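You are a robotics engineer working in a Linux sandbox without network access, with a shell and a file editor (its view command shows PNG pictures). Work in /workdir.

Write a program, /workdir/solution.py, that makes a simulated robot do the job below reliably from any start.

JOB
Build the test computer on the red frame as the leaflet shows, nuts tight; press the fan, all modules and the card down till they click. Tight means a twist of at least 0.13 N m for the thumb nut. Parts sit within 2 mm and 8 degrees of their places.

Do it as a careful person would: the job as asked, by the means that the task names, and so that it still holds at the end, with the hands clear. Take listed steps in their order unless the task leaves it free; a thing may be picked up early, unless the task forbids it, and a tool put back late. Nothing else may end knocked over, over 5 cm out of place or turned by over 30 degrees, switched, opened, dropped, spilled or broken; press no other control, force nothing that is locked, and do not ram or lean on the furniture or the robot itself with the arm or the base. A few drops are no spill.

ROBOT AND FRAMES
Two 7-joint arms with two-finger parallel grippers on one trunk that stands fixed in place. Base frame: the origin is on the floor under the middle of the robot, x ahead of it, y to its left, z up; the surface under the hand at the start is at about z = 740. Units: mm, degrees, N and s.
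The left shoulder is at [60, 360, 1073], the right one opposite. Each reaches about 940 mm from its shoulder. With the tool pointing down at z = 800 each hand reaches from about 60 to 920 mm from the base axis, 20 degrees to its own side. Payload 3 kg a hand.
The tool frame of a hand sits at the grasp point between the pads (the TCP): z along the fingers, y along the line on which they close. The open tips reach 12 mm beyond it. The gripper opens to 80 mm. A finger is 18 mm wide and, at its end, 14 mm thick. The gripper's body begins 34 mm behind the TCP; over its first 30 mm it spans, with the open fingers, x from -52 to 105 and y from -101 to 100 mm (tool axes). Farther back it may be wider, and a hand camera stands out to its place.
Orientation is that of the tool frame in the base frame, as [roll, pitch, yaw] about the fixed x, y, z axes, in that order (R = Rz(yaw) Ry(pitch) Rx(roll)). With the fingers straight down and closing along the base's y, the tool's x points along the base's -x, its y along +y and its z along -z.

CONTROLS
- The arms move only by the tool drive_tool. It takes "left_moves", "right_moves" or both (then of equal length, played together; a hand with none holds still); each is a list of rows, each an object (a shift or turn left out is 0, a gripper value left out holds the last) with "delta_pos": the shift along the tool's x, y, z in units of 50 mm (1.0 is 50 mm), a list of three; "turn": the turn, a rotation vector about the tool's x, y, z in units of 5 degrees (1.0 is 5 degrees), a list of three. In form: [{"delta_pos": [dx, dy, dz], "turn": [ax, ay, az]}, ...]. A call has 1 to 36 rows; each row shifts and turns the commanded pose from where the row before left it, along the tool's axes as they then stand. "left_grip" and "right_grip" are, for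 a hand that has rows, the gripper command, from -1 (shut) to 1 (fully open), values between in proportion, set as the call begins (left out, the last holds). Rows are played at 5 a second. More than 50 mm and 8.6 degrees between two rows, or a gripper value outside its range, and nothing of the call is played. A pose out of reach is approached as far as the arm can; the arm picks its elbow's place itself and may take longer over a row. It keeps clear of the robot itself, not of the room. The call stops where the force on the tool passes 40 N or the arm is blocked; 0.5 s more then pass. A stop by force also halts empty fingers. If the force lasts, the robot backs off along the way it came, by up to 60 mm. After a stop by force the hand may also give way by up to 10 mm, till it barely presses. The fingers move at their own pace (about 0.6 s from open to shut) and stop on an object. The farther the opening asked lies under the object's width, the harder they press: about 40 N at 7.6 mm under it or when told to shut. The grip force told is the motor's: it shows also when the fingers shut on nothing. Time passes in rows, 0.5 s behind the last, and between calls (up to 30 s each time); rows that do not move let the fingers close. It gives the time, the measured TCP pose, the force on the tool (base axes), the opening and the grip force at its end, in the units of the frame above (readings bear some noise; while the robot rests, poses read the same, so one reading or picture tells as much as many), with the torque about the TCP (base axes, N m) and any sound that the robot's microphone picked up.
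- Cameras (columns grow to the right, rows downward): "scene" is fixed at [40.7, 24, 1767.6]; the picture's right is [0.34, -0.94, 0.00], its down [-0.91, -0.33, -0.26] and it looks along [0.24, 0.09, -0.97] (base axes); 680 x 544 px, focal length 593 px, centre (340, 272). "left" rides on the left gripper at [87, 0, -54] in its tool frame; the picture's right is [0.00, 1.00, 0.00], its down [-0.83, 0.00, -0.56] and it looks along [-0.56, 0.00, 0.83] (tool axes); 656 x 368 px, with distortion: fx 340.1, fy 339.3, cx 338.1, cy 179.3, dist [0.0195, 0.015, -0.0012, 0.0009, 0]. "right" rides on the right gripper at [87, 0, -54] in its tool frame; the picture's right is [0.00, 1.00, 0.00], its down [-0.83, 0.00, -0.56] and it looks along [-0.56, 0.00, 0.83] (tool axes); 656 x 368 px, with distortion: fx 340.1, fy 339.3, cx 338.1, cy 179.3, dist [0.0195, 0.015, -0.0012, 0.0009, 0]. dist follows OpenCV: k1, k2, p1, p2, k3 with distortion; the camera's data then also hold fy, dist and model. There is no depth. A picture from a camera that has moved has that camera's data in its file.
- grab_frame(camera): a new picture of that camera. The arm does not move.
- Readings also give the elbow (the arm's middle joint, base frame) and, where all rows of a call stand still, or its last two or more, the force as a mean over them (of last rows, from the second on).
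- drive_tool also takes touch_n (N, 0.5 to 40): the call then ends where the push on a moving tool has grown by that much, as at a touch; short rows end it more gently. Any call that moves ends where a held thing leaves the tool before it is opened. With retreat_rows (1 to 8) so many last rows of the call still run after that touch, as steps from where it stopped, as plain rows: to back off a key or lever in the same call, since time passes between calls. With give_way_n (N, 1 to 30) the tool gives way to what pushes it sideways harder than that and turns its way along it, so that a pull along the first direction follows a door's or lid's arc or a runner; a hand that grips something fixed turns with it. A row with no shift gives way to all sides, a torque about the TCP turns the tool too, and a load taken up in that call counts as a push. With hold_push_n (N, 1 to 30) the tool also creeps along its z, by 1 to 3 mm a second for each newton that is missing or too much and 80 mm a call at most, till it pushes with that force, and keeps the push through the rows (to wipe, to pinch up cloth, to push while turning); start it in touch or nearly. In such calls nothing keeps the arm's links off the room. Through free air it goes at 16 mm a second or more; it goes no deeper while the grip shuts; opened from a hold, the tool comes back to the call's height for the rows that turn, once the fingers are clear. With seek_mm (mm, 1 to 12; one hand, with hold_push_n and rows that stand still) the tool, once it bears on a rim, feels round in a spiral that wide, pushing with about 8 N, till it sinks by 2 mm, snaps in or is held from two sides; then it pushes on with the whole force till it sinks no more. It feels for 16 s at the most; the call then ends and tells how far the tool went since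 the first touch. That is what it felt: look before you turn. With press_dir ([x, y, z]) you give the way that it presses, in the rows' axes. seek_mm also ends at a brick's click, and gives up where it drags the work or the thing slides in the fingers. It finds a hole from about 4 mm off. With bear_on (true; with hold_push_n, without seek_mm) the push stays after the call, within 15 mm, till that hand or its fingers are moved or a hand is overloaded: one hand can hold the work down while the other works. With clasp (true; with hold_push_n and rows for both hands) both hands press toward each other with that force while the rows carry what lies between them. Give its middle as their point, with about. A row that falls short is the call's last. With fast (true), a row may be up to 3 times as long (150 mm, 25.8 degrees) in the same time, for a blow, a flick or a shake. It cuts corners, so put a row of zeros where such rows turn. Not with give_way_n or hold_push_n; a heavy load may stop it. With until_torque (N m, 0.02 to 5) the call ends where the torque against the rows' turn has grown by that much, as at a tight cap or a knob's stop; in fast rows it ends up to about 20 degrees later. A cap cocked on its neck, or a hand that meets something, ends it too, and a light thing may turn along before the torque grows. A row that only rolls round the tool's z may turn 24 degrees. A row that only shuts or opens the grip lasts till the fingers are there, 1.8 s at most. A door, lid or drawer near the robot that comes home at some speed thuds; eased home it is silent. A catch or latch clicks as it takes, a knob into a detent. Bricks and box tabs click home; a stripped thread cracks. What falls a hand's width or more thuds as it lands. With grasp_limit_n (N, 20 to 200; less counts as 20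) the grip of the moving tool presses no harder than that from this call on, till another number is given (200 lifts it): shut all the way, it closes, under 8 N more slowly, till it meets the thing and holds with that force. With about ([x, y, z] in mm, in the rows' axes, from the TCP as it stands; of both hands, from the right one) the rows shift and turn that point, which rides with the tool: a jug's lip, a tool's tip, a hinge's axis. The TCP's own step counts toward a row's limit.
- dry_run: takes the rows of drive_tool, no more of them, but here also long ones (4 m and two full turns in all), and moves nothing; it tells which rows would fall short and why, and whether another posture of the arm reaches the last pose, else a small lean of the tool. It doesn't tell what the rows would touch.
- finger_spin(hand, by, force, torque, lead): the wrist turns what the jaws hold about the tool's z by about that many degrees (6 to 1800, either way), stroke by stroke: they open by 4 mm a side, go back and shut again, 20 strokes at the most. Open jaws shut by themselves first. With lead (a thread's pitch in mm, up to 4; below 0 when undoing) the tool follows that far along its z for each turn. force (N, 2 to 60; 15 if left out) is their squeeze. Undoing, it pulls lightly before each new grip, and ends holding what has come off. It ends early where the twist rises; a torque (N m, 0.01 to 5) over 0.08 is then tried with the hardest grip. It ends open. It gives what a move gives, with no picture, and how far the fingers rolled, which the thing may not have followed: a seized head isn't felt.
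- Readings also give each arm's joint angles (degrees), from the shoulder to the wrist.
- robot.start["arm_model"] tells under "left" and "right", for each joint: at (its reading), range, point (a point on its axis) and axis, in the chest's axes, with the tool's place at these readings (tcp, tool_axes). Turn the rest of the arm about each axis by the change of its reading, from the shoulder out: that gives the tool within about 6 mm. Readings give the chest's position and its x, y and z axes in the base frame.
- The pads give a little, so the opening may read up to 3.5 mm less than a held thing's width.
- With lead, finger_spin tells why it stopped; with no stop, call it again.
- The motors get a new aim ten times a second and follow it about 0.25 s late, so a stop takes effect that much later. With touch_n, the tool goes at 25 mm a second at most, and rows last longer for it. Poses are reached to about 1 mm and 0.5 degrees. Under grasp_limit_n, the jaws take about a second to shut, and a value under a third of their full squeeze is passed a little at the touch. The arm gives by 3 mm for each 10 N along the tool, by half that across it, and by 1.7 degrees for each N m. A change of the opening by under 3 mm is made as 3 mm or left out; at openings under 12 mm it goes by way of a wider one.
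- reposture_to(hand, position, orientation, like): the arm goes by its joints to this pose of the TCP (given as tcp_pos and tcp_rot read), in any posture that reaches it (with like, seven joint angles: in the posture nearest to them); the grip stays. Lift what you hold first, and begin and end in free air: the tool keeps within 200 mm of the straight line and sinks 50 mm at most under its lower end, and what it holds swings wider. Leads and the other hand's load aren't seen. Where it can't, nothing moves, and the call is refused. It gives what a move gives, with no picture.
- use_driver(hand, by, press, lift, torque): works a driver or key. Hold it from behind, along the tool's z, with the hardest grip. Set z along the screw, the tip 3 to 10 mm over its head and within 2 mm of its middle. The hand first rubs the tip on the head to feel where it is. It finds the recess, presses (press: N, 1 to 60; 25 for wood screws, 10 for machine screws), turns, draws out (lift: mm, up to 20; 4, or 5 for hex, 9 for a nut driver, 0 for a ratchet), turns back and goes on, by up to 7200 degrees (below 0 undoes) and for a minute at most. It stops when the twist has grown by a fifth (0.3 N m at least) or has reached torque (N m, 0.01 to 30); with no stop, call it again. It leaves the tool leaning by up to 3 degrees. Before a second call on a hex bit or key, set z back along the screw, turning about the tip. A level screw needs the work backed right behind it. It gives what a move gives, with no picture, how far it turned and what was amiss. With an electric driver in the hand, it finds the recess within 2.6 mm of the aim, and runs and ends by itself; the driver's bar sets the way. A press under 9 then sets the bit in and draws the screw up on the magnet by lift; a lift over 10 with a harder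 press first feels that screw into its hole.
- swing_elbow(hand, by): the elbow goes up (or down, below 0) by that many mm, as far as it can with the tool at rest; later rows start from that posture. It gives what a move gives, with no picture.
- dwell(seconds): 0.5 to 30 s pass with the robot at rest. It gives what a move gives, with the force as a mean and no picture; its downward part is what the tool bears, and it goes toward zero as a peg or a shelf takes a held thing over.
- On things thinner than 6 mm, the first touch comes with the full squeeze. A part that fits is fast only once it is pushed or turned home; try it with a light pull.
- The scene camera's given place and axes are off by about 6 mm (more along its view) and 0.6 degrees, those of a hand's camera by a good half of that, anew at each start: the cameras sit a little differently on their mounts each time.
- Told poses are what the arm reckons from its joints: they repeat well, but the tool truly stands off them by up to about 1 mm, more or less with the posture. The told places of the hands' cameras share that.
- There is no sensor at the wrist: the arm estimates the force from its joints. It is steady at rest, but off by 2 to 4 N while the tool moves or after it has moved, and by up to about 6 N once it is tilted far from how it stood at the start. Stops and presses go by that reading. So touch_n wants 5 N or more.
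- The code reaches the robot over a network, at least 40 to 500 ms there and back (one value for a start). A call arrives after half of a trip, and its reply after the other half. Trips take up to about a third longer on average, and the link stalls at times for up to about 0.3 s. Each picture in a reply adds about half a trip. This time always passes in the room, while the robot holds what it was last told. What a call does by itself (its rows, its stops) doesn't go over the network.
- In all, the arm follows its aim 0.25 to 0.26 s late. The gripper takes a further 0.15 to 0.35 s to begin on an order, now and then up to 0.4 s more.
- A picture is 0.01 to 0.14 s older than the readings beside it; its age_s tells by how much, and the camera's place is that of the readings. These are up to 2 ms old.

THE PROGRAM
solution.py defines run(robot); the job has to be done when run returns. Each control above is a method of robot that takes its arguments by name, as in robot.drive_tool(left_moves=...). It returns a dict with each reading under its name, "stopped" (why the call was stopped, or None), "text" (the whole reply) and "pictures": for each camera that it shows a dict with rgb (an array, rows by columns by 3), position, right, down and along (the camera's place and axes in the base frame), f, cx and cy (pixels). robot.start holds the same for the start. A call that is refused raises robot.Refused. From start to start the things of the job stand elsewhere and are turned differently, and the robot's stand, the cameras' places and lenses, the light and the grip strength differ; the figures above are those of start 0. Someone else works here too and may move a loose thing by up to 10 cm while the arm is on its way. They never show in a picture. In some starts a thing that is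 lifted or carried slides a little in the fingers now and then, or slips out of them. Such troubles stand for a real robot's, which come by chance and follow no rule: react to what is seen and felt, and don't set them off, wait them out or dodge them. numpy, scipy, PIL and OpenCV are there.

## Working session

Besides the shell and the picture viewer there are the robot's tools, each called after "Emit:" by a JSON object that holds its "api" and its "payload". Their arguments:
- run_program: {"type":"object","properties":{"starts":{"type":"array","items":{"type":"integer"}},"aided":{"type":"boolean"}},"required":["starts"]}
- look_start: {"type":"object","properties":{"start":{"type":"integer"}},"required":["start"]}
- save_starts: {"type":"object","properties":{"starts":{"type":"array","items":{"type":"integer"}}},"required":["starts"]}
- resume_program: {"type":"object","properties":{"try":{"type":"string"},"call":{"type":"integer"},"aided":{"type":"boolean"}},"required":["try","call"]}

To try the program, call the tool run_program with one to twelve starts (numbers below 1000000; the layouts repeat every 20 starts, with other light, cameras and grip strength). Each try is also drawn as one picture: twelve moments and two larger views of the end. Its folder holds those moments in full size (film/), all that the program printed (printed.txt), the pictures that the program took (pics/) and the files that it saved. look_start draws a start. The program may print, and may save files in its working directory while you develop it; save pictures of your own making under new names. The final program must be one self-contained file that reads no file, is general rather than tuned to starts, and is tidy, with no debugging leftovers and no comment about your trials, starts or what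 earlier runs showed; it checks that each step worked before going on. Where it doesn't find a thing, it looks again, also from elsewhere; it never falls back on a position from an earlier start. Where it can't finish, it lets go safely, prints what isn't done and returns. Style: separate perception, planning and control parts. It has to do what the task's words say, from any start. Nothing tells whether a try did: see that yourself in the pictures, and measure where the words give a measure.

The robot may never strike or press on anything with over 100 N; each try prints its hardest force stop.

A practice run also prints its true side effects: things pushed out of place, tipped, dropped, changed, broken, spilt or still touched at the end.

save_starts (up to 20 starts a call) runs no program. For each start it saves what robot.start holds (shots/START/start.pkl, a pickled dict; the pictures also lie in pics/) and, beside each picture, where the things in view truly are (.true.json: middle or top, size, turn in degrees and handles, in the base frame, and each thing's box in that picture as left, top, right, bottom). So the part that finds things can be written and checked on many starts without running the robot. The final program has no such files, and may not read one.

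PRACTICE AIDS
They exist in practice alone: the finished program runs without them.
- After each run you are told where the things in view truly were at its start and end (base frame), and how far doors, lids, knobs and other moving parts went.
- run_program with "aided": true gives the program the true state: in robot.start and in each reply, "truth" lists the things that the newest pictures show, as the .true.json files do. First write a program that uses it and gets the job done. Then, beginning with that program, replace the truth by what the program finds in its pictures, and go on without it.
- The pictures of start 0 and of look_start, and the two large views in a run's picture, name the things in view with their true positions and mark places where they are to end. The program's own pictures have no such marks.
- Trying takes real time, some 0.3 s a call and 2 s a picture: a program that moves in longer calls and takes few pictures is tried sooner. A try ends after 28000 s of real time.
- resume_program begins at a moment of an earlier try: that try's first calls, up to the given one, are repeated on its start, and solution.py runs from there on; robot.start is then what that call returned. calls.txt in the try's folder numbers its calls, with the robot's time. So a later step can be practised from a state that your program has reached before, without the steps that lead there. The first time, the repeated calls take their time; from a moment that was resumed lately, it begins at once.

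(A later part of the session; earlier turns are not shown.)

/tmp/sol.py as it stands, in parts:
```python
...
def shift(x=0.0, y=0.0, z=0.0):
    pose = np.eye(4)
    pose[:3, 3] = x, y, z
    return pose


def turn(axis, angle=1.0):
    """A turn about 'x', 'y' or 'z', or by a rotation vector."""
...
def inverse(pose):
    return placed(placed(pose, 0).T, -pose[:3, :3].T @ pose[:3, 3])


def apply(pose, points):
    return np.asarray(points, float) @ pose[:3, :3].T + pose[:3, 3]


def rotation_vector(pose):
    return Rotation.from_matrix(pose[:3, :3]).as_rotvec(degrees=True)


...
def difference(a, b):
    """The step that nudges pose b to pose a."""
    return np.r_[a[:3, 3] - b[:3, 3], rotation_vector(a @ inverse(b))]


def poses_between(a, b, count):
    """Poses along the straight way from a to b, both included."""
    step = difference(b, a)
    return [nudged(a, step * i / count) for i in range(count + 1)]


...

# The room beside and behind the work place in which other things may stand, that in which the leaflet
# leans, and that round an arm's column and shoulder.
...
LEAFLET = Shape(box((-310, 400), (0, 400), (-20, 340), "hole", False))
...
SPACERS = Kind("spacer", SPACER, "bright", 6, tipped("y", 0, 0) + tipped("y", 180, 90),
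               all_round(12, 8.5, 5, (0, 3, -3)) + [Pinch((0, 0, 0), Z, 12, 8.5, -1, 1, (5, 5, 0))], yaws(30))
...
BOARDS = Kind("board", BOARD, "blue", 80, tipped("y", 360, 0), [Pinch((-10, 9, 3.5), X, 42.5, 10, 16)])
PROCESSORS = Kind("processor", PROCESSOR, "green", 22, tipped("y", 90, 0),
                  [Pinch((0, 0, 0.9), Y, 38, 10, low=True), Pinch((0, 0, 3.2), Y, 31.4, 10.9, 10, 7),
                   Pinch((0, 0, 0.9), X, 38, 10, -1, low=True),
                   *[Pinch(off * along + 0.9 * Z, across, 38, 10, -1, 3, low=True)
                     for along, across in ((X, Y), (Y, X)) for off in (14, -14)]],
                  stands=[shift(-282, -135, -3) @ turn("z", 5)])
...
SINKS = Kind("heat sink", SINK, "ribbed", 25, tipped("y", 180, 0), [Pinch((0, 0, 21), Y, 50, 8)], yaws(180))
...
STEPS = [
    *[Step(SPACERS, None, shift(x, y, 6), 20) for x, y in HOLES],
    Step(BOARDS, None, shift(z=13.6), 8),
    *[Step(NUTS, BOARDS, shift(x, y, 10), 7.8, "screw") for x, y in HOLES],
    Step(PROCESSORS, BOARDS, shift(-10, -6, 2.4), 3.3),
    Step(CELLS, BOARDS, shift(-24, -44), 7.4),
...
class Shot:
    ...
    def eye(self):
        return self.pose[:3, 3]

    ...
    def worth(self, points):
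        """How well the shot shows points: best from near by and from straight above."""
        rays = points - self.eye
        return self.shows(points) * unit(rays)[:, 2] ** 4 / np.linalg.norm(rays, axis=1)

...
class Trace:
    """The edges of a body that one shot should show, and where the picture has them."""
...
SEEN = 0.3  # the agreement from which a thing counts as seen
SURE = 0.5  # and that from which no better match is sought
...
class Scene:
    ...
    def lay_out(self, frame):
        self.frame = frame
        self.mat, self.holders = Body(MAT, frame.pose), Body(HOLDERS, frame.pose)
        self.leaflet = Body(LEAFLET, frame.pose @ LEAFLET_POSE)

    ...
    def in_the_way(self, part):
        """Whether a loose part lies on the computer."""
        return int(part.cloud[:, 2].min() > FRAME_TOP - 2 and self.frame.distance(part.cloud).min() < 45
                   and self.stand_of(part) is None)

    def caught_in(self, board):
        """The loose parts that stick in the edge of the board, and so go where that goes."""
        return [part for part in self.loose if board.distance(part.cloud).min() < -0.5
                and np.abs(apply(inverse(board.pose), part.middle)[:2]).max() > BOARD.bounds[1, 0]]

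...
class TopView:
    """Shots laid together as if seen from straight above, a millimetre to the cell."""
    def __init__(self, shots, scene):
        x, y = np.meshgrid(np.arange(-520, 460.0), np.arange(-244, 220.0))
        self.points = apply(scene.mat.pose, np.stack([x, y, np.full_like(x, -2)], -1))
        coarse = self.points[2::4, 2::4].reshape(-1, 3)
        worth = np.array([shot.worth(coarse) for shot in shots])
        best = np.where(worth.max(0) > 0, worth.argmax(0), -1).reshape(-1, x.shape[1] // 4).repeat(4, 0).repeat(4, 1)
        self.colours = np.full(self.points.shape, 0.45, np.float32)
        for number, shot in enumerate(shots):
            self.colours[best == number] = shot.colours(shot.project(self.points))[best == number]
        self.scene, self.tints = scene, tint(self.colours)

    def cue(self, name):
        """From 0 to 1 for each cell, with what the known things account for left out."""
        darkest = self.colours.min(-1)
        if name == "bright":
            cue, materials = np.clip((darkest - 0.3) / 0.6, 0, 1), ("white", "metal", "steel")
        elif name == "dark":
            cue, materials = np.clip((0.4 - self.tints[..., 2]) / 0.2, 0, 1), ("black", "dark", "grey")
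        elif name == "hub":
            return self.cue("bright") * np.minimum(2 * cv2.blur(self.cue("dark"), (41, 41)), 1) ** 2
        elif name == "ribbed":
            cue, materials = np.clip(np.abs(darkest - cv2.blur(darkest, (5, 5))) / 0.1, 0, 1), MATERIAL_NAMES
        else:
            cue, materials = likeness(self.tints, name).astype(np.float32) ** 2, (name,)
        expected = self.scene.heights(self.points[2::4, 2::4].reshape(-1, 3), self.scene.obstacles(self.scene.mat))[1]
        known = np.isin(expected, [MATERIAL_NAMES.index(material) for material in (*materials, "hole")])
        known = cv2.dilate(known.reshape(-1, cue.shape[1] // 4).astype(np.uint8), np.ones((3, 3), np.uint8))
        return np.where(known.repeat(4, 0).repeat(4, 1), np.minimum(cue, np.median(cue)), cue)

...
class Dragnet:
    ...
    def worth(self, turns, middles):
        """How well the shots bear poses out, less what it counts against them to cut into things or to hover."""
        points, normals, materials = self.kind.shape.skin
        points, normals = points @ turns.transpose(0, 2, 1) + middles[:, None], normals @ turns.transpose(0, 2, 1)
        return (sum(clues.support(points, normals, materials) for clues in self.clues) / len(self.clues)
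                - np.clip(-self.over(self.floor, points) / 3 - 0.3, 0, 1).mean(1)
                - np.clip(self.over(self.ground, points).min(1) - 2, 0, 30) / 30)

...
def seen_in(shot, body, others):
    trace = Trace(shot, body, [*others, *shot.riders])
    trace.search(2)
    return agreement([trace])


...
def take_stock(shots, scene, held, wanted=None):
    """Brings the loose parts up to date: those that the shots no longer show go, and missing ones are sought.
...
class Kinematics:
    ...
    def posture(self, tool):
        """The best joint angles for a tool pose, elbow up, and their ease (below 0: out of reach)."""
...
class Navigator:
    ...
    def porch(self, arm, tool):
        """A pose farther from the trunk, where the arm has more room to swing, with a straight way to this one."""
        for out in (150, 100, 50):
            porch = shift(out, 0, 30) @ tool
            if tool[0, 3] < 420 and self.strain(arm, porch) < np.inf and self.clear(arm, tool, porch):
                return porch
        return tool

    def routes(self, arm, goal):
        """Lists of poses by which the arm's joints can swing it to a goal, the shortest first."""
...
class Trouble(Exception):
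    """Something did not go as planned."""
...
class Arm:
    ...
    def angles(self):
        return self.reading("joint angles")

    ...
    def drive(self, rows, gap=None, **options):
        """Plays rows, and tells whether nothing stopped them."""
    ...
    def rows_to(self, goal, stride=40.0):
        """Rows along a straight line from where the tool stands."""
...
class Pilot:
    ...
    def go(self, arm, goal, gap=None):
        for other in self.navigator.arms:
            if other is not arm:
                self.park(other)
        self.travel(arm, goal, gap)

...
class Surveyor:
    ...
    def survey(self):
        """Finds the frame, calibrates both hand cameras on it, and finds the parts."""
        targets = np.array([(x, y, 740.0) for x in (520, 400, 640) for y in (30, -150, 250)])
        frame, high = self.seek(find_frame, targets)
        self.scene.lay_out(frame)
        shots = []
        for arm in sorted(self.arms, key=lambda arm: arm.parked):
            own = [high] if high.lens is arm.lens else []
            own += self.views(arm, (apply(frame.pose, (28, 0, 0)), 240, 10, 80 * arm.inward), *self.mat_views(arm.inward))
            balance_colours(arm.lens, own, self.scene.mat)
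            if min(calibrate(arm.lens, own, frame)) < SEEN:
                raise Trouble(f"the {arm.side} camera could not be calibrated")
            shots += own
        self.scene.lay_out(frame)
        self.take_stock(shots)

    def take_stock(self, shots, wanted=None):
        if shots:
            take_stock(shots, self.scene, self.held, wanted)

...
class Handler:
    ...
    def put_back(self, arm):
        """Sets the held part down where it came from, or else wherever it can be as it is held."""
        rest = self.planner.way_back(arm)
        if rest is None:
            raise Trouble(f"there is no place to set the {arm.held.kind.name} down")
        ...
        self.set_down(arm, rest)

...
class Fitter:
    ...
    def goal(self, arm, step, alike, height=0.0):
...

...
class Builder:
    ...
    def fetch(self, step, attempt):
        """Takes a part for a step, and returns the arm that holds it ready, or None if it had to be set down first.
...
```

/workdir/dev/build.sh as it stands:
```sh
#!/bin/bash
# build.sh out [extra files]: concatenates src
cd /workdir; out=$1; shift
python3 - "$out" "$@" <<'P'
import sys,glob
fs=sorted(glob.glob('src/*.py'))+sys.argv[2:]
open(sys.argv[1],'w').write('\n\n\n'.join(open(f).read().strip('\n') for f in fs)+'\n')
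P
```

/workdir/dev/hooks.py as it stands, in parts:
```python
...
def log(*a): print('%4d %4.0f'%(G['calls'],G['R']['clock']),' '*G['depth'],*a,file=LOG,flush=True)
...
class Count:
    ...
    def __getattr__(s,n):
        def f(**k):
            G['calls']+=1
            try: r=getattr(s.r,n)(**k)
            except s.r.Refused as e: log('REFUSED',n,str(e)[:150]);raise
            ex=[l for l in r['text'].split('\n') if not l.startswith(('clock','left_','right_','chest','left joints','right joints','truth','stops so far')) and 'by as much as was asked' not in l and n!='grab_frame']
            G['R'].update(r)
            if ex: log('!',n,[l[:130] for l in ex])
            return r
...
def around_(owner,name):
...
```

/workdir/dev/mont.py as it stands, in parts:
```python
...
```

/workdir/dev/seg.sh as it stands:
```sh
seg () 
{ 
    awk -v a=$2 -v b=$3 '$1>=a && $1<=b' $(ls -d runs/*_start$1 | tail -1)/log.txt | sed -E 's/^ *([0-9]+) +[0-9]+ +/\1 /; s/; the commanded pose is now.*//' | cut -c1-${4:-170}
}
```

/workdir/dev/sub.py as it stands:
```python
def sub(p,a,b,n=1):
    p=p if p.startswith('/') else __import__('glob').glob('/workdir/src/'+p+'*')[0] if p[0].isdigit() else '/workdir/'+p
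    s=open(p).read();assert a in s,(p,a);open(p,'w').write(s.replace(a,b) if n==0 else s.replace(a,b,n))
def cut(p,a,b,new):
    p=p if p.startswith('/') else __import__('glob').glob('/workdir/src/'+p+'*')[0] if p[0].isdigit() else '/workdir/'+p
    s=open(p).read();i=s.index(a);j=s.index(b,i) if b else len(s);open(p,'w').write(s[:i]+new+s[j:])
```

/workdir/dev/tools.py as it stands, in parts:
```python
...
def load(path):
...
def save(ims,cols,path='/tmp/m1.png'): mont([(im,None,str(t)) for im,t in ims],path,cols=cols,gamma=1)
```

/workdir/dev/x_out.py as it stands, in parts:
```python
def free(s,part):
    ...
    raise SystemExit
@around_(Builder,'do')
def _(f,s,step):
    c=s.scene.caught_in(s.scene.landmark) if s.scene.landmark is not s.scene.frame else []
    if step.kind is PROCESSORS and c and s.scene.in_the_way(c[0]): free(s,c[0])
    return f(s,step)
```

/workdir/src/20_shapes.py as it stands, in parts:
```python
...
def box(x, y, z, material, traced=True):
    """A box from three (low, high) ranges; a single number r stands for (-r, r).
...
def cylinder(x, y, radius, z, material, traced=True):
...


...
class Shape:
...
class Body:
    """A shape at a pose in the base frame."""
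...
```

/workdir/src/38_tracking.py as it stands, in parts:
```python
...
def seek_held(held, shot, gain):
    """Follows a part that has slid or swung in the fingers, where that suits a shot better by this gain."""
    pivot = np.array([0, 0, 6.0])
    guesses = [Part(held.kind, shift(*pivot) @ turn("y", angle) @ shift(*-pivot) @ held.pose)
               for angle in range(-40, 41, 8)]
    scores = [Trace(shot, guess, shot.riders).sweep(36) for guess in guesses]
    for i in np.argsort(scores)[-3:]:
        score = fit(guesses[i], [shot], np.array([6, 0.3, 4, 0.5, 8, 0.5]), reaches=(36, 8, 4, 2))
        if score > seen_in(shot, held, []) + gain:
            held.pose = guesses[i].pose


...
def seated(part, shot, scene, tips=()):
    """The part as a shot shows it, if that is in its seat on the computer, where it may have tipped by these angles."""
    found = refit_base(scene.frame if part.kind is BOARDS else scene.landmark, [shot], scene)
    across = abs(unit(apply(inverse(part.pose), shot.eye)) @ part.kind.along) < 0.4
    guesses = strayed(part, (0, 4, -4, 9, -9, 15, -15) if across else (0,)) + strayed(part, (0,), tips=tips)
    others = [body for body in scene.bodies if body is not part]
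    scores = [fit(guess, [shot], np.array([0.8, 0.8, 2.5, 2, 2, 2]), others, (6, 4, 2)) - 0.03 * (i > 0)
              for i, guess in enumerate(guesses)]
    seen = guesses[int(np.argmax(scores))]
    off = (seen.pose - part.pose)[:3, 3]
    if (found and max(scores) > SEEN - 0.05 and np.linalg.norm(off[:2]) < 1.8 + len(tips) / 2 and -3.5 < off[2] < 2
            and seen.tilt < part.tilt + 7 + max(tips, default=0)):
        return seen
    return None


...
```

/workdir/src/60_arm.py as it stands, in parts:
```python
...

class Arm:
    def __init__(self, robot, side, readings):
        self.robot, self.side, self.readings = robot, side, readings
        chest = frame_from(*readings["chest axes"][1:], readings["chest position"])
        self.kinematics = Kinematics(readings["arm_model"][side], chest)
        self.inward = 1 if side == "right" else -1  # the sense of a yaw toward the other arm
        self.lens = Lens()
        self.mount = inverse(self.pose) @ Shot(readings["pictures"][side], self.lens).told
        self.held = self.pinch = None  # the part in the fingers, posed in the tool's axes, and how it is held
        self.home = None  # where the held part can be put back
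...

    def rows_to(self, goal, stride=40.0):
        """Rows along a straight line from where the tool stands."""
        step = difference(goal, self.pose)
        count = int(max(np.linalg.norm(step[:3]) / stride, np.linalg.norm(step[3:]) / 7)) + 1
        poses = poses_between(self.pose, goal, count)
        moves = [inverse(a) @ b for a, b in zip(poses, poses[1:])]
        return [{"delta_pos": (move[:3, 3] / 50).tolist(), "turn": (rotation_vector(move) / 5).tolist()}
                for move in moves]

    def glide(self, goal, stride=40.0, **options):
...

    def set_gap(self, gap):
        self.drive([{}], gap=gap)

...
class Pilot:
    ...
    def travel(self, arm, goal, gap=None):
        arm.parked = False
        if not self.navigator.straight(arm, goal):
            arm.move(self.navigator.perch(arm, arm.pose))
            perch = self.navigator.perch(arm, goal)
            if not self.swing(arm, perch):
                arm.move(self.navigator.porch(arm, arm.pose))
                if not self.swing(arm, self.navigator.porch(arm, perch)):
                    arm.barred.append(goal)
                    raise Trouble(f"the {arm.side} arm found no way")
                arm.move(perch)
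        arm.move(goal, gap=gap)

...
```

```bash
cd /workdir; cat > dev/e.py <<'P'
from sub import *
cut('25','# The room beside and behind','','''# The room beside and behind the work place in which other things may stand, and that round an arm's column.
SURROUNDINGS = Shape(box((440, 900), (-120, 600), (-20, 140), "hole", False),
                     box(900, (190, 600), (-20, 140), "hole", False))
COLUMN = Shape(*[cylinder(0, 0, radius, z, "white") for radius, z in ((104, (-350, -225)), (88, (-225, -75)), (130, 75))])

# The leaflet leans back behind the mat. Its room is made of strips, each with its foot at a y of its own.
LEAFLET_STRIPS = [(x, x + 60) for x in range(-320, 400, 60)]
LEAFLET_FOOT = 152
LEAFLET_POSE = shift(0, LEAFLET_FOOT, -18) @ turn("x", -36.4)


def leaflet_room(feet):
    return Shape(*[box(x, ((foot - LEAFLET_FOOT) * LEAFLET_POSE[1, 1], 400), (-20, 380), "hole", False)
                   for x, foot in zip(LEAFLET_STRIPS, feet)])
''')
sub('35','Body(LEAFLET, frame.pose @ LEAFLET_POSE)','Body(leaflet_room(itertools.repeat(LEAFLET_FOOT)), frame.pose @ LEAFLET_POSE)')
sub('35','''        x, y = np.meshgrid(np.arange(-520, 460.0), np.arange(-244, 220.0))
''','''        x, y = self.x, self.y = np.meshgrid(np.arange(-520, 460.0), np.arange(-244, 220.0))
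''')
sub('35','''    def cue(self, name):
''','''    def leaflet_feet(self):
        """For each strip behind the mat, the y up to which the table is seen to be mostly bare."""
        hues, x, y = self.tints[..., :2], self.x[0], self.y[:, 0]
        wood = np.median(hues[(y > 128) & (y < 144)][:, (x > -300) & (x < 360)], (0, 1))
        covered = np.linalg.norm(hues - wood, axis=-1) > 0.5 * np.linalg.norm(wood)
        rows = [(covered[:, (x >= low) & (x < high)].mean(1) > 0.4) & (y >= LEAFLET_FOOT) for low, high in LEAFLET_STRIPS]
        return [max(y[row].min(initial=y[-1]) - 8, LEAFLET_FOOT) for row in rows]

    def cue(self, name):
''')
sub('65','''        self.scene.lay_out(frame)
        self.take_stock(shots)
''','''        self.scene.lay_out(frame)
        self.scene.leaflet.shape = leaflet_room(TopView(shots, self.scene).leaflet_feet())
        self.take_stock(shots)
''')
P
dev/py dev/e.py; sed -n '/^class Body/,$p' src/20_shapes.py; cat > /tmp/t.py <<'P'
from tools import *
ims=[]
for f in sorted(glob.glob('/workdir/runs/044*/stock002[0-3].pk'))+sorted(glob.glob('/workdir/runs/036*/stock002[0-3].pk')):
    shots,scene,held=load(f);v=TopView(shots,scene);feet=v.leaflet_feet()
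    im=np.ascontiguousarray((np.clip(v.colours,0,1)**.75*255).astype('uint8')[244+100:,150:])
    for (a,b),ft in zip(LEAFLET_STRIPS,feet): cv2.line(im,(a+370,int(ft)-100),(b+370,int(ft)-100),(255,0,255),1)
    ims.append((im[::-1].copy(),f.split('/')[-2]))
save(ims,2)
P
dev/py /tmp/t.py
```

```text
class Body:
    """A shape at a pose in the base frame."""

    def __init__(self, shape, pose):
        self.shape, self.pose = shape, pose

    @property
    def middle(self):
        return apply(self.pose, self.shape.bounds.mean(0))

    def cast(self, eye, rays):
        return self.shape.cast(apply(inverse(self.pose), eye), rays @ self.pose[:3, :3])

    def distance(self, points):
        return self.shape.distance(apply(inverse(self.pose), points))Traceback (most recent call last):
  File "/tmp/t.py", line 4, in <module>
    shots,scene,held=load(f);v=TopView(shots,scene);feet=v.leaflet_feet()
                     ~~~~^^^
  File "/workdir/dev/tools.py", line 100, in load
    return fix(u.load())
               ~~~~~~^^
  File "/workdir/dev/tools.py", line 91, in <lambda>
    u=pickle.Unpickler.__new__(type('U',(pickle.Unpickler,),{'persistent_load':lambda s,k:OBJ[k]}));u.__init__(gzip.open(path));memo={}
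                                                                                          ~~~^^^
KeyError: 'LEAFLET'
```

View /tmp/m1.png

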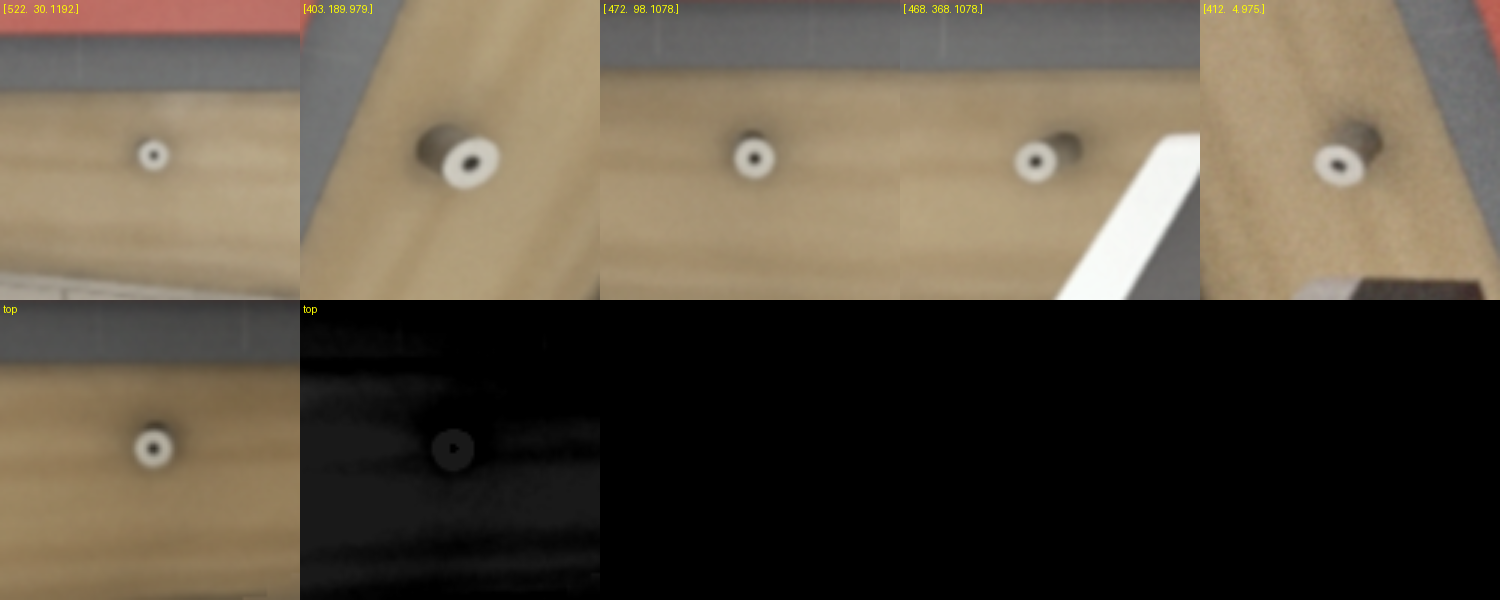

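```bash
cd /workdir; grep -n "^OBJ" dev/tools.py; sed -i "s/^\(OBJ=.*\)$/\1;OBJ['LEAFLET']=leaflet_room([152]*12)/" dev/tools.py; grep -n "^OBJ" dev/tools.py; dev/py /tmp/t.py
```

```text
88:OBJ={k:v for k,v in vars(sol).items() if isinstance(v,(Kind,Shape))}
88:OBJ={k:v for k,v in vars(sol).items() if isinstance(v,(Kind,Shape))};OBJ['LEAFLET']=leaflet_room([152]*12)
```

View /tmp/m1.png

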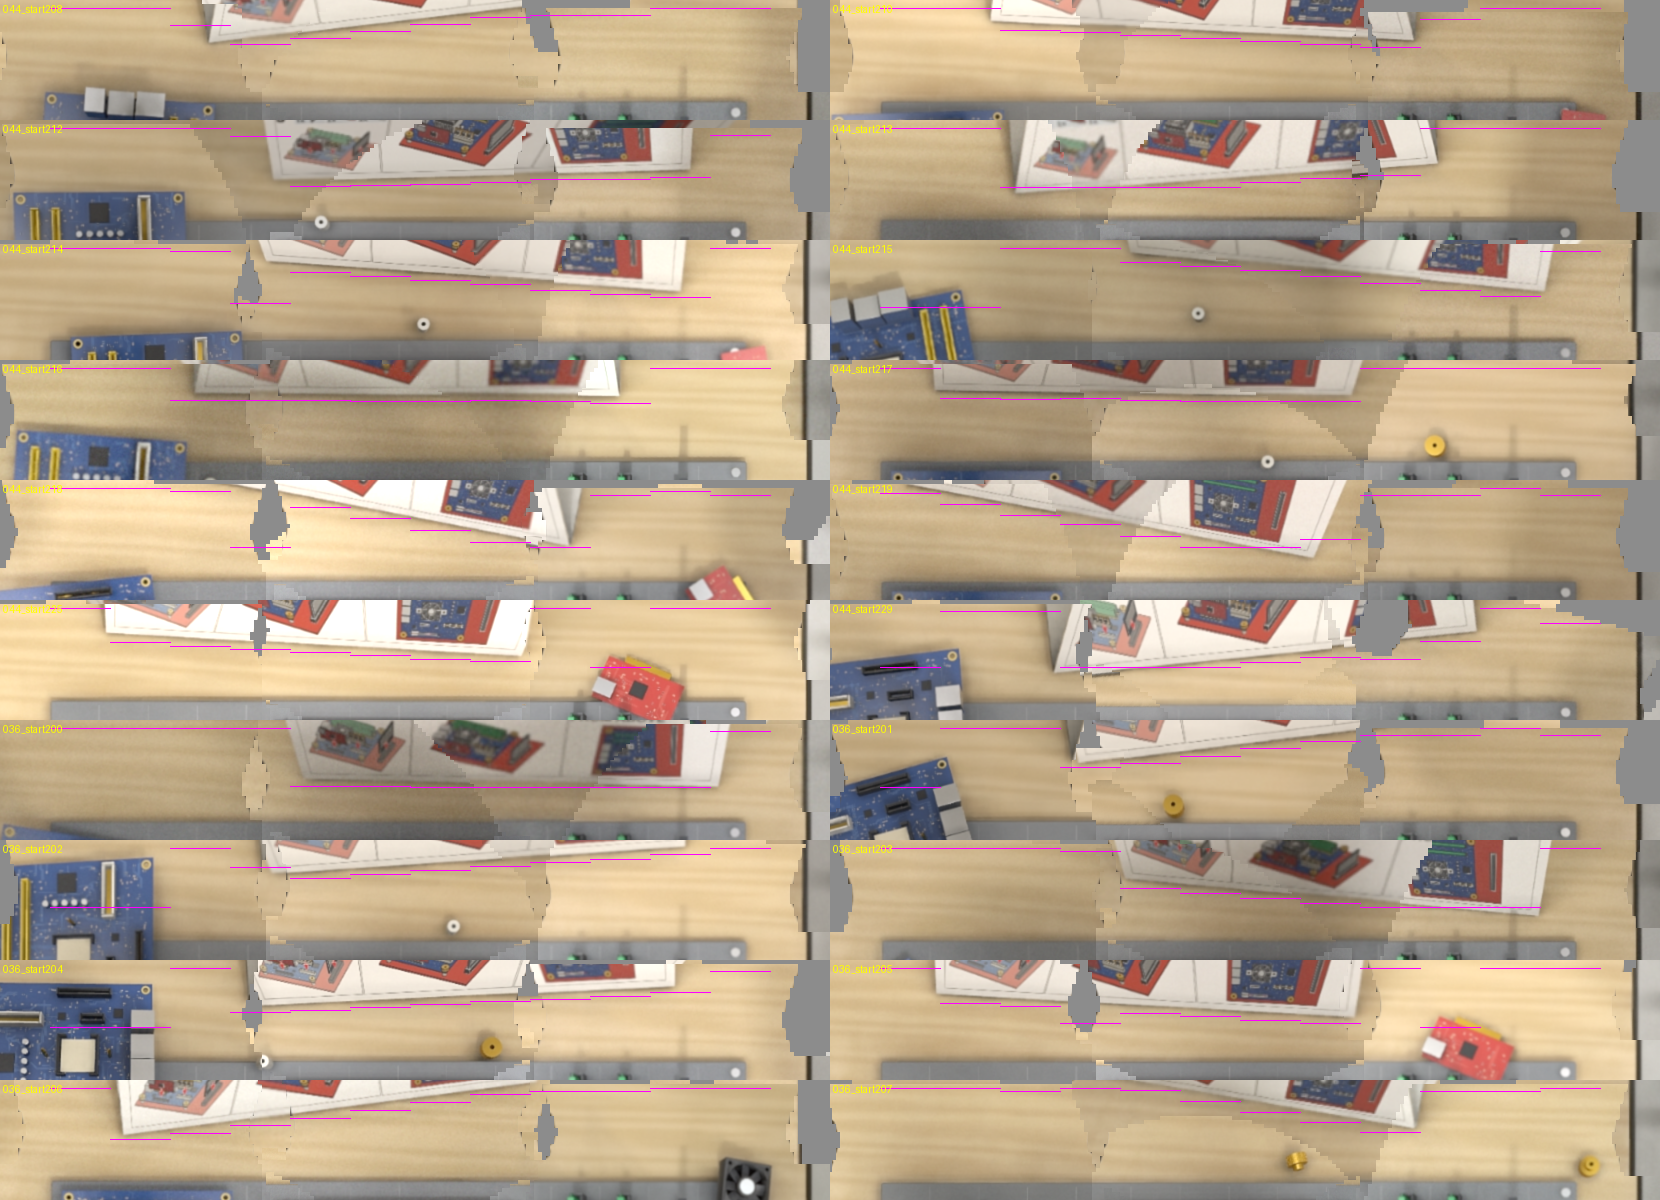

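```bash
cd /workdir; cat > dev/e.py <<'P'
from sub import *
sub('35','''        return [max(y[row].min(initial=y[-1]) - 8, LEAFLET_FOOT) for row in rows]
''','''        feet = np.pad([y[row].min(initial=y[-1]) for row in rows], 1, "edge")
        return np.maximum(np.min([feet[:-2], feet[1:-1] - 8, feet[2:]], 0), LEAFLET_FOOT)
''')
sub('38','''    """Follows a part that has slid or swung in the fingers, where that suits a shot better by this gain."""
    pivot = np.array([0, 0, 6.0])
''','''    """Follows a part that has slid or swung in the fingers, where that suits a shot better by this gain.

    A pose that leaves few of the part's edges in sight counts for less, as these are easily matched by chance.
    """
    pivot, in_sight = np.array([0, 0, 6.0]), Trace(shot, held, shot.riders).worth.sum() + 1
''')
sub('38','''        if score > seen_in(shot, held, []) + gain:
''','''        score *= min(1.4 * Trace(shot, guesses[i], shot.riders).worth.sum() / in_sight, 1)
        if score > seen_in(shot, held, []) + gain:
''')
sub('38','''    if (found and max(scores) > SEEN - 0.05 and''','''    least = SURE - 0.08 if part.kind is SINKS else SEEN - 0.05  # the sink's fins pass for its edge
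    if (found and max(scores) > least and''')
sub('60','''    def rows_to(self, goal, stride=40.0):
        """Rows along a straight line from where the tool stands."""
        step = difference(goal, self.pose)
        count = int(max(np.linalg.norm(step[:3]) / stride, np.linalg.norm(step[3:]) / 7)) + 1
        poses = poses_between(self.pose, goal, count)
        moves = [inverse(a) @ b for a, b in zip(poses, poses[1:])]
        return [{"delta_pos": (move[:3, 3] / 50).tolist(), "turn": (rotation_vector(move) / 5).tolist()}
                for move in moves]
''','''    def rows_to(self, goal, stride=40.0):
        return rows_between(self.pose, goal, stride)
''')
sub('60','''class Arm:
''','''def rows_between(start, goal, stride):
    """Rows along the straight line from one pose to another."""
    step = difference(goal, start)
    poses = poses_between(start, goal, int(max(np.linalg.norm(step[:3]) / stride, np.linalg.norm(step[3:]) / 7)) + 1)
    moves = [inverse(a) @ b for a, b in zip(poses, poses[1:])]
    return [{"delta_pos": (move[:3, 3] / 50).tolist(), "turn": (rotation_vector(move) / 5).tolist()} for move in moves]


class Arm:
''')
sub('60','''    def set_gap(self, gap):
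''','''    def trail(self, goal):
        """Goes by rows along the way of a swing, and swings as soon as that is not refused; tells whether it arrived."""
        end = self.kinematics.posture(goal)[0]
        for share in (0.25, 0.5, 1):
            count = int(share * np.abs(end - self.angles).max() / 4) + 2
            way = np.linspace(self.angles, self.angles + share * (end - self.angles), count)
            poses = [self.pose, *map(self.kinematics.tool_at, way[1:])]
            self.drive([row for a, b in zip(poses, poses[1:]) for row in rows_between(a, b, 30)] + [{}], touch_n=25)
            if self.swing(goal):
                return True
        return np.linalg.norm(difference(goal, self.pose)) < 20

    def set_gap(self, gap):
''')
cut('60','''            if not self.swing(arm, perch):
''','','''            if not (self.swing(arm, perch) or self.swing_outside(arm, perch) or self.trail(arm, perch)):
                arm.barred.append(goal)
                raise Trouble(f"the {arm.side} arm found no way")
        arm.move(goal, gap=gap)

    def swing(self, arm, goal):
        return any(all(arm.swing(station) for station in route) for route in self.navigator.routes(arm, goal))

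    def swing_outside(self, arm, goal):
        """Where a swing near the trunk is refused, it is made farther out."""
        start, end = self.navigator.porch(arm, arm.pose), self.navigator.porch(arm, goal)
        arm.move(start)
        if not self.swing(arm, end):
            return False
        arm.move(goal)
        return True

    def trail(self, arm, goal):
        route = next(self.navigator.routes(arm, goal), None)
        return route is not None and all(arm.swing(station) or arm.trail(station) for station in route)
''')
sub('dev/hooks.py',"log('REFUSED',n,str(e)[:150]);raise","log('REFUSED',n,str(e)[:150],np.array(G['R'].get(k.get('hand','right')+'_joint angles')).round(),np.array(k.get('like',[])).round(),np.array(k.get('position',[])).round());raise")
sub('dev/x_out.py','''@around_(Builder,'do')
def _(f,s,step):
    c=s.scene.caught_in(s.scene.landmark) if s.scene.landmark is not s.scene.frame else []
    if step.kind is PROCESSORS and c and s.scene.in_the_way(c[0]): free(s,c[0])
    return f(s,step)''','''@around_(Arm,'trail')
def _(f,arm,goal):
    a=arm.angles;r=f(arm,goal);log('TRAIL',r,a.round(),arm.angles.round());return r
@around_(Builder,'do')
def _(f,s,step):
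    i=STEPS.index(step)
    if i==0:
        bd=[p for p in s.scene.loose if p.kind is BOARDS][0];G['c']=[p for p in s.scene.caught_in(bd) if p.kind is PROCESSORS];G['sp']=any(p.kind is SPACERS and apply(inverse(s.scene.mat.pose),p.middle)[1]>140 for p in s.scene.loose)
        log('scenario',len(G['c']),G['sp'])
    if G['c']:
        if i<=4: return f(s,step)
        free(s,G['c'][0])
    if G['sp']:
        if i<=3: return f(s,step)
        raise SystemExit
    if i==10:
        G['step']=step;arm=s.fetch(step,0);log('angles',arm.angles);s.pilot.go(arm,s.fitter.goal(arm,step,np.eye(4),60));log('arrived',arm.angles);s.handler.put_back(arm);raise SystemExit
''')
P
dev/py dev/e.py; dev/mk DUMP=0 EXTRA=dev/x_out.py
```

```text
(no output)
```

Emit:
{"api": "run_program", "payload": {"starts": [225,219,229,215], "aided": true}}

```text
start 225: the program ran to its end; ended at 492 s after 309 calls; force stops 0; side effects: rig frame is still touched; picture: runs/045_start225/film.png
truly, at the start (base frame, mm): nylon spacer middle [399.0, 122.0, 754.0], turned -44.0 degrees; nylon spacer middle [338.0, 243.0, 754.0], turned 6.0 degrees; nylon spacer middle [353.0, 191.0, 754.0], turned -54.0 degrees; nylon spacer middle [339.0, -88.0, 754.0], turned 141.0 degrees; blue main board middle [483.0, 388.0, 772.0], turned -14.0 degrees; processor middle [391.0, 410.0, 758.0], turned -85.0 degrees; alloy heat sink middle [324.0, 81.0, 762.0], turned 28.0 degrees; test drive middle [566.0, -182.0, 783.0], turned -90.0 degrees; clock cell middle [516.0, -225.0, 758.0], turned 0.0 degrees; thumb nut middle [352.0, -212.0, 755.0], turned 94.0 degrees; thumb nut middle [398.0, -26.0, 755.0], turned 109.0 degrees; thumb nut middle [486.0, -161.0, 755.0], turned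 164.0 degrees; thumb nut middle [323.0, -245.0, 749.0], turned -94.0 degrees; cooler fan middle [406.0, -214.0, 755.0], turned 97.0 degrees; green memory module middle [561.0, -80.0, 764.0], turned 0.0 degrees; green memory module middle [561.0, -126.0, 764.0], turned 0.0 degrees
truly, at the end (base frame, mm): nylon spacer middle [448.0, 210.0, 764.0], turned -6.0 degrees; nylon spacer middle [446.0, 55.0, 764.0], turned 139.0 degrees; blue main board middle [526.0, 132.0, 785.0], turned -91.0 degrees; alloy heat sink middle [324.0, 81.0, 762.0], turned 28.0 degrees; test drive middle [566.0, -182.0, 783.0], turned -90.0 degrees; thumb nut middle [352.0, -212.0, 755.0], turned 94.0 degrees; thumb nut middle [398.0, -26.0, 755.0], turned 109.0 degrees; thumb nut middle [486.0, -161.0, 755.0], turned 164.0 degrees; thumb nut middle [323.0, -245.0, 749.0], turned -94.0 degrees; cooler fan middle [406.0, -214.0, 755.0], turned 97.0 degrees; green memory module middle [561.0, -79.0, 764.0], turned 0.0 degrees; green memory module middle [561.0, -126.0, 764.0], turned 0.0 degrees; power module middle [373.0, -138.0, 768.0], turned -90.0 degrees; test frame middle [525.0, 104.0, 763.0], turned -91.0 degrees; grey antistatic board middle [491.0, 100.0, 752.0], turned -90.0 degrees; scrap tray middle [726.0, 635.0, 752.0], turned -90.0 degrees

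start 219: the program ran to its end; ended at 96 s after 41 calls; force stops 0; side effects: none; picture: runs/045_start219/film.png
truly, at the start (base frame, mm): nylon spacer middle [337.0, -48.0, 754.0], turned -41.0 degrees; nylon spacer middle [397.0, 311.0, 746.0], turned -15.0 degrees; nylon spacer middle [275.0, -21.0, 746.0], turned -126.0 degrees; nylon spacer middle [409.0, -224.0, 754.0], turned 170.0 degrees; blue main board middle [499.0, 202.0, 770.0], turned -90.0 degrees; processor middle [341.0, 260.0, 757.0], turned -85.0 degrees; alloy heat sink middle [317.0, 183.0, 763.0], turned 148.0 degrees; test drive middle [516.0, -332.0, 783.0], turned -90.0 degrees; clock cell middle [466.0, -375.0, 758.0], turned 0.0 degrees; thumb nut middle [271.0, 53.0, 747.0], turned -8.0 degrees; thumb nut middle [321.0, 82.0, 755.0], turned -123.0 degrees; thumb nut middle [317.0, -10.0, 755.0], turned 86.0 degrees; thumb nut middle [353.0, -13.0, 755.0], turned -6.0 degrees; cooler fan middle [375.0, -408.0, 754.0], turned 174.0 degrees; green memory module middle [511.0, -230.0, 764.0], turned 0.0 degrees; green memory module middle [511.0, -276.0, 764.0], turned 0.0 degrees
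truly, at the end (base frame, mm): nylon spacer middle [337.0, -48.0, 754.0], turned -41.0 degrees; nylon spacer middle [397.0, 311.0, 746.0], turned -15.0 degrees; nylon spacer middle [275.0, -21.0, 746.0], turned -126.0 degrees; nylon spacer middle [409.0, -224.0, 754.0], turned 170.0 degrees; blue main board middle [499.0, 202.0, 770.0], turned -90.0 degrees; processor middle [341.0, 260.0, 757.0], turned -85.0 degrees; alloy heat sink middle [317.0, 183.0, 763.0], turned 148.0 degrees; test drive middle [516.0, -332.0, 783.0], turned -90.0 degrees; clock cell middle [466.0, -375.0, 758.0], turned 0.0 degrees; thumb nut middle [271.0, 53.0, 747.0], turned -8.0 degrees; thumb nut middle [321.0, 82.0, 755.0], turned -123.0 degrees; thumb nut middle [317.0, -10.0, 755.0], turned 86.0 degrees; thumb nut middle [353.0, -13.0, 755.0], turned -6.0 degrees; cooler fan middle [375.0, -408.0, 754.0], turned 174.0 degrees; green memory module middle [511.0, -230.0, 764.0], turned 0.0 degrees; green memory module middle [511.0, -276.0, 764.0], turned 0.0 degrees

start 229: the program ran to its end; ended at 101 s after 42 calls; force stops 0; side effects: none; picture: runs/045_start229/film.png
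truly, at the start (base frame, mm): nylon spacer middle [488.0, 124.0, 754.0], turned 25.0 degrees; nylon spacer middle [503.0, 179.0, 754.0], turned -178.0 degrees; nylon spacer middle [421.0, -20.0, 746.0], turned 38.0 degrees; nylon spacer middle [428.0, 66.0, 746.0], turned 126.0 degrees; blue main board middle [705.0, 448.0, 765.0], turned 94.0 degrees; processor middle [491.0, 410.0, 757.0], turned -85.0 degrees; alloy heat sink middle [565.0, 411.0, 763.0], turned -104.0 degrees; test drive middle [666.0, -182.0, 783.0], turned -90.0 degrees; clock cell middle [616.0, -225.0, 758.0], turned 0.0 degrees; thumb nut middle [421.0, 174.0, 749.0], turned -134.0 degrees; thumb nut middle [535.0, 255.0, 755.0], turned -24.0 degrees; thumb nut middle [493.0, 252.0, 755.0], turned 62.0 degrees; thumb nut middle [505.0, -241.0, 755.0], turned -83.0 degrees; cooler fan middle [429.0, -250.0, 754.0], turned -13.0 degrees; green memory module middle [661.0, -80.0, 764.0], turned 0.0 degrees; green memory module middle [661.0, -126.0, 764.0], turned 0.0 degrees
truly, at the end (base frame, mm): nylon spacer middle [488.0, 124.0, 754.0], turned 25.0 degrees; nylon spacer middle [503.0, 179.0, 754.0], turned -178.0 degrees; nylon spacer middle [421.0, -20.0, 746.0], turned 38.0 degrees; nylon spacer middle [428.0, 66.0, 746.0], turned 126.0 degrees; blue main board middle [705.0, 448.0, 765.0], turned 94.0 degrees; processor middle [491.0, 410.0, 757.0], turned -85.0 degrees; alloy heat sink middle [565.0, 411.0, 763.0], turned -104.0 degrees; test drive middle [666.0, -182.0, 783.0], turned -90.0 degrees; clock cell middle [616.0, -225.0, 758.0], turned 0.0 degrees; thumb nut middle [421.0, 174.0, 749.0], turned -134.0 degrees; thumb nut middle [535.0, 255.0, 755.0], turned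 -24.0 degrees; thumb nut middle [493.0, 252.0, 755.0], turned 62.0 degrees; thumb nut middle [505.0, -241.0, 755.0], turned -83.0 degrees; cooler fan middle [429.0, -250.0, 754.0], turned -13.0 degrees; green memory module middle [661.0, -80.0, 764.0], turned 0.0 degrees; green memory module middle [661.0, -126.0, 764.0], turned 0.0 degrees
Stopped: the right hand was stopped on its way. Not put in: clock cell, heat sink, fan, memory module, memory module, drive, card, power module.

start 215: the program ran to its end; ended at 247 s after 126 calls; force stops 0; side effects: none; picture: runs/045_start215/film.png
truly, at the start (base frame, mm): nylon spacer middle [251.0, 31.0, 754.0], turned -163.0 degrees; nylon spacer middle [573.0, 131.0, 746.0], turned 30.0 degrees; nylon spacer middle [311.0, 101.0, 754.0], turned -114.0 degrees; nylon spacer middle [242.0, 392.0, 754.0], turned 137.0 degrees; blue main board middle [501.0, 437.0, 769.0], turned -170.0 degrees; processor middle [291.0, 410.0, 757.0], turned -85.0 degrees; alloy heat sink middle [281.0, 305.0, 763.0], turned -102.0 degrees; test drive middle [466.0, -182.0, 783.0], turned -90.0 degrees; clock cell middle [416.0, -225.0, 758.0], turned 0.0 degrees; thumb nut middle [217.0, -171.0, 747.0], turned 105.0 degrees; thumb nut middle [392.0, -156.0, 755.0], turned -88.0 degrees; thumb nut middle [222.0, -240.0, 747.0], turned -111.0 degrees; thumb nut middle [245.0, -70.0, 755.0], turned 146.0 degrees; cooler fan middle [333.0, -214.0, 755.0], turned 61.0 degrees; green memory module middle [461.0, -80.0, 764.0], turned 0.0 degrees; green memory module middle [461.0, -126.0, 764.0], turned 0.0 degrees
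truly, at the end (base frame, mm): nylon spacer middle [348.0, 205.0, 764.0], turned -164.0 degrees; nylon spacer middle [504.0, 206.0, 764.0], turned 15.0 degrees; nylon spacer middle [504.0, 49.0, 764.0], turned -113.0 degrees; nylon spacer middle [348.0, 50.0, 764.0], turned 101.0 degrees; blue main board middle [501.0, 437.0, 769.0], turned -170.0 degrees; processor middle [291.0, 410.0, 757.0], turned -85.0 degrees; alloy heat sink middle [281.0, 305.0, 763.0], turned -102.0 degrees; test drive middle [466.0, -182.0, 783.0], turned -90.0 degrees; thumb nut middle [217.0, -171.0, 747.0], turned 105.0 degrees; thumb nut middle [392.0, -156.0, 755.0], turned -88.0 degrees; thumb nut middle [222.0, -240.0, 747.0], turned -111.0 degrees; thumb nut middle [245.0, -70.0, 755.0], turned 146.0 degrees; cooler fan middle [333.0, -214.0, 755.0], turned 61.0 degrees; green memory module middle [461.0, -80.0, 764.0], turned 0.0 degrees; green memory module middle [461.0, -126.0, 764.0], turned 0.0 degrees; power module middle [273.0, -138.0, 768.0], turned -90.0 degrees
```

```bash
cd /workdir; . dev/seg.sh; grep -A26 " anchor" runs/045_start225/log.txt | cut -c1-230; for k in 219 229; do seg $k 21 45 230 | grep -v "reloc\|stock" | head -14; done
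```

```text
 183  320  anchor 14.6 [-1.  -3.  -1.6]
 183  320  grip 4.729920555162429 51 [  0.  -14.    0.9] 0.0
 186  327  reloc processor 0.62 [ 0.2  1.   0.5  0.5  0.6 -0.9] t1 TRUE[ 0.1 -0.7 -0. ] t2 y-163.0
 188  330  reloc processor 0.59 [-0.  -0.   0.1 -0.2 -0.4 -0.3] t1 TRUE[ 0.1 -0.7 -0.1] t2 y-163.0
 190  334  closed gap 36.2 [-0.1  0.2 -0.5] F [-0.4  0.3 -0.5]
 191  334  closed [521.5 238.5 778.2] [-0.4  0.3 -0.5] [-0.1  0.3 -0.2] R [-1.1 -3.2 -1.6] gap 36.2 [([526.0, 128.0, 785.0], -90.0, 0), ([525.0, 224.0, 770.0], -163.0, 3)]
 201  346  pull 15 [521.2 243.8 778.3] [ -0.7 -14.3  -0.9] [-0.1  0.1 -0.2] R [-1.1  5.7 -1.1] gap 36.2 [([525.0, 133.0, 785.0], -91.0, 0), ([525.0, 229.0, 770.0], -163.0, 2)]
 211  358  pull 25 [520.8 249.2 778.4] [ -2.2 -23.3  -0.9] [-0.3  0.  -0.1] R [-0.4 16.5 -0.8] gap 36.2 [([524.0, 137.0, 785.0], -91.0, 0), ([525.0, 234.0, 770.0], -163.0, 3)]
 222  372  ! drive_tool ['stopped in row 3 (left hand): the held thing left the tool; the commanded pose is now the measured one']
 226  376  pull 34 [521.  283.6 779.5] [-0.3 -0.6 -1.5] [ 0.1 -0.1 -0.1] R [-1.   0.3 -1. ] gap 0.0 [([526.0, 132.0, 785.0], -91.0, 0), ([527.0, 230.0, 770.0], -165.0, 3)]
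 228  392  dwelt [521.  283.6 779.5] [-0.2 -0.5 -1.6] [ 0.1 -0.1 -0.1] R [-0.8  1.  -1.7] gap 0.0 [([526.0, 132.0, 785.0], -91.0, 0), ([527.0, 230.0, 770.0], -165.0, 3)]
 234  400  wiggle 2 6 [521.3 293.6 779.7] [ 0.1 -1.2 -1.5] [ 0.1 -0.1 -0.1] R [-0.8  0.4 -1.2] gap 0.0 [([526.0, 132.0, 785.0], -91.0, 0), ([527.0, 230.0, 770.0], -165.0, 3)]
 240  408  wiggle 2 -12 [521.  303.8 779.3] [-1.4 -1.  -2.1] [ 0.1 -0.1 -0. ] R [-0.8  0.9 -1.7] gap 0.0 [([526.0, 132.0, 785.0], -91.0, 0), ([527.0, 230.0, 770.0], -165.0, 3)]
 246  416  wiggle 2 6 [521.1 313.5 779.5] [ 0.7 -2.  -0.1] [ 0.2  0.1 -0.2] R [-1.6  0.8 -1.7] gap 0.0 [([526.0, 132.0, 785.0], -91.0, 0), ([527.0, 230.0, 770.0], -165.0, 3)]
 252  423  wiggle 1 6 [521.6 324.1 779.7] [ 0.6 -0.2  0.2] [ 0.  -0.1 -0.1] R [-2.   0.2 -0.1] gap 0.0 [([526.0, 132.0, 785.0], -91.0, 0), ([527.0, 230.0, 770.0], -165.0, 3)]
 258  431  wiggle 1 -12 [521.8 333.8 779.7] [ 0.3 -1.3 -2.1] [ 0.2  0.1 -0.2] R [-0.7  1.2 -1.7] gap 0.0 [([526.0, 132.0, 785.0], -91.0, 0), ([527.0, 230.0, 770.0], -165.0, 3)]
 264  439  wiggle 1 6 [521.6 344.  779.4] [-0.3 -2.3 -0.7] [ 0.1 -0.  -0.1] R [-2.   0.5 -0.3] gap 0.0 [([526.0, 132.0, 785.0], -91.0, 0), ([527.0, 230.0, 770.0], -165.0, 3)]
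 270  446  wiggle 0 6 [521.8 353.9 779.4] [-3.2 -0.4 -1.2] [ 0.1 -0.2 -0.2] R [-0.7  1.2 -1.6] gap 0.0 [([526.0, 132.0, 785.0], -91.0, 0), ([527.0, 230.0, 770.0], -165.0, 3)]
 276  455  wiggle 0 -12 [522.1 364.2 779.6] [-0.9 -1.1 -1.9] [ 0.1  0.1 -0.1] R [-1.6  1.  -1.6] gap 0.0 [([526.0, 132.0, 785.0], -91.0, 0), ([527.0, 230.0, 770.0], -165.0, 3)]
 282  462  wiggle 0 6 [521.7 374.3 779.3] [-0.3 -1.1 -0.7] [ 0.1  0.1 -0. ] R [-1.5  0.9 -1.6] gap 0.0 [([526.0, 132.0, 785.0], -91.0, 0), ([527.0, 230.0, 770.0], -165.0, 3)]
 284  464  thrust [521.8 378.7 779.5] [-0.5 -1.  -2.3] [ 0.1  0.  -0.2] R [-1.9  0.6 -0.4] gap 0.0 [([526.0, 132.0, 785.0], -91.0, 0), ([527.0, 230.0, 770.0], -165.0, 3)]
 291  472  pull [522.5 394.  779.4] [ 0.6 -0.7 -1.2] [ 0.1  0.1 -0.1] R [-1.4  0.9 -1.6] gap 0.0 [([526.0, 132.0, 785.0], -91.0, 0), ([527.0, 230.0, 770.0], -165.0, 3)]
 293  474  thrust [522.3 401.7 779.5] [ 0.6 -0.5 -1.3] [ 0.1  0.1 -0.2] R [-1.8  0.9 -0.7] gap 0.0 [([526.0, 132.0, 785.0], -91.0, 0), ([527.0, 230.0, 770.0], -165.0, 3)]
 300  482  pull [522.3 416.9 779.3] [ 0.3 -0.4 -2.5] [ 0.   0.1 -0.2] R [-0.8  0.6 -0.9] gap 0.0 [([526.0, 132.0, 785.0], -91.0, 0), ([527.0, 230.0, 770.0], -165.0, 3)]
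 302  483  thrust [522.5 428.7 779.7] [ 1.3 -2.7 -1. ] [ 0.2  0.1 -0.2] R [-1.4  1.3 -1.6] gap 0.0 [([526.0, 132.0, 785.0], -91.0, 0), ([527.0, 230.0, 770.0], -165.0, 3)]
 309  491  pull [522.9 444.2 779.2] [ 1.2 -0.8 -0.8] [ 0.1  0.1 -0.1] R [-0.6  0.8 -1.4] gap 0.0 [([526.0, 132.0, 785.0], -91.0, 0), ([527.0, 230.0, 770.0], -165.0, 3)]
28 closed gap 2.0 [0.3 0.1 0.4] F [0.  0.  0.5]
29 angles [ -58.8   24.5   41.7  146.6 -129.8    9.9  -73.8]
33 arrived [ 49.4  24.4  -0.7 119.3 -17.4  54.7 -28.9]
37 held 0.61 [ 0.3  0.  -0.1  0.  -0.1  0. ] [-3.9  0.  27.8] ends True
39 touch_down 1 left -2.5 (33.7 -377.3|0.4 0.1 90.02)  -> left -9.9 (33.4 -377.2|0.3 0.1 89.98) F[ 1.8 -1.4  1. ] gap 2.0
28 closed gap 1.9 [ 0.2 -0.3  0.2] F [ 2.  0. -2.]
29 angles [  12.7   31.8   -6.   119.4 -114.4    1.5  -56.7]
32 ! drive_tool ['right hand out of reach, approached as far as the arm can: row 2 (row 2: the arm is stretched; short by 19.0 mm and 0.0 degrees)']
36 held 0.41 [ 0.5 -0.   0.2 -0.  -0.6 -0. ] [-10.3  -0.   26.4] ends True
38 touch_down 1 left -1.2 (33.5 -377.5|-0.1 0.1 89.92)  -> left -7.9 (34.0 -377.5|-0.1 0.1 89.82) F[ 4.3 -2.3 -1.5] gap 1.9
42 END real 148
```

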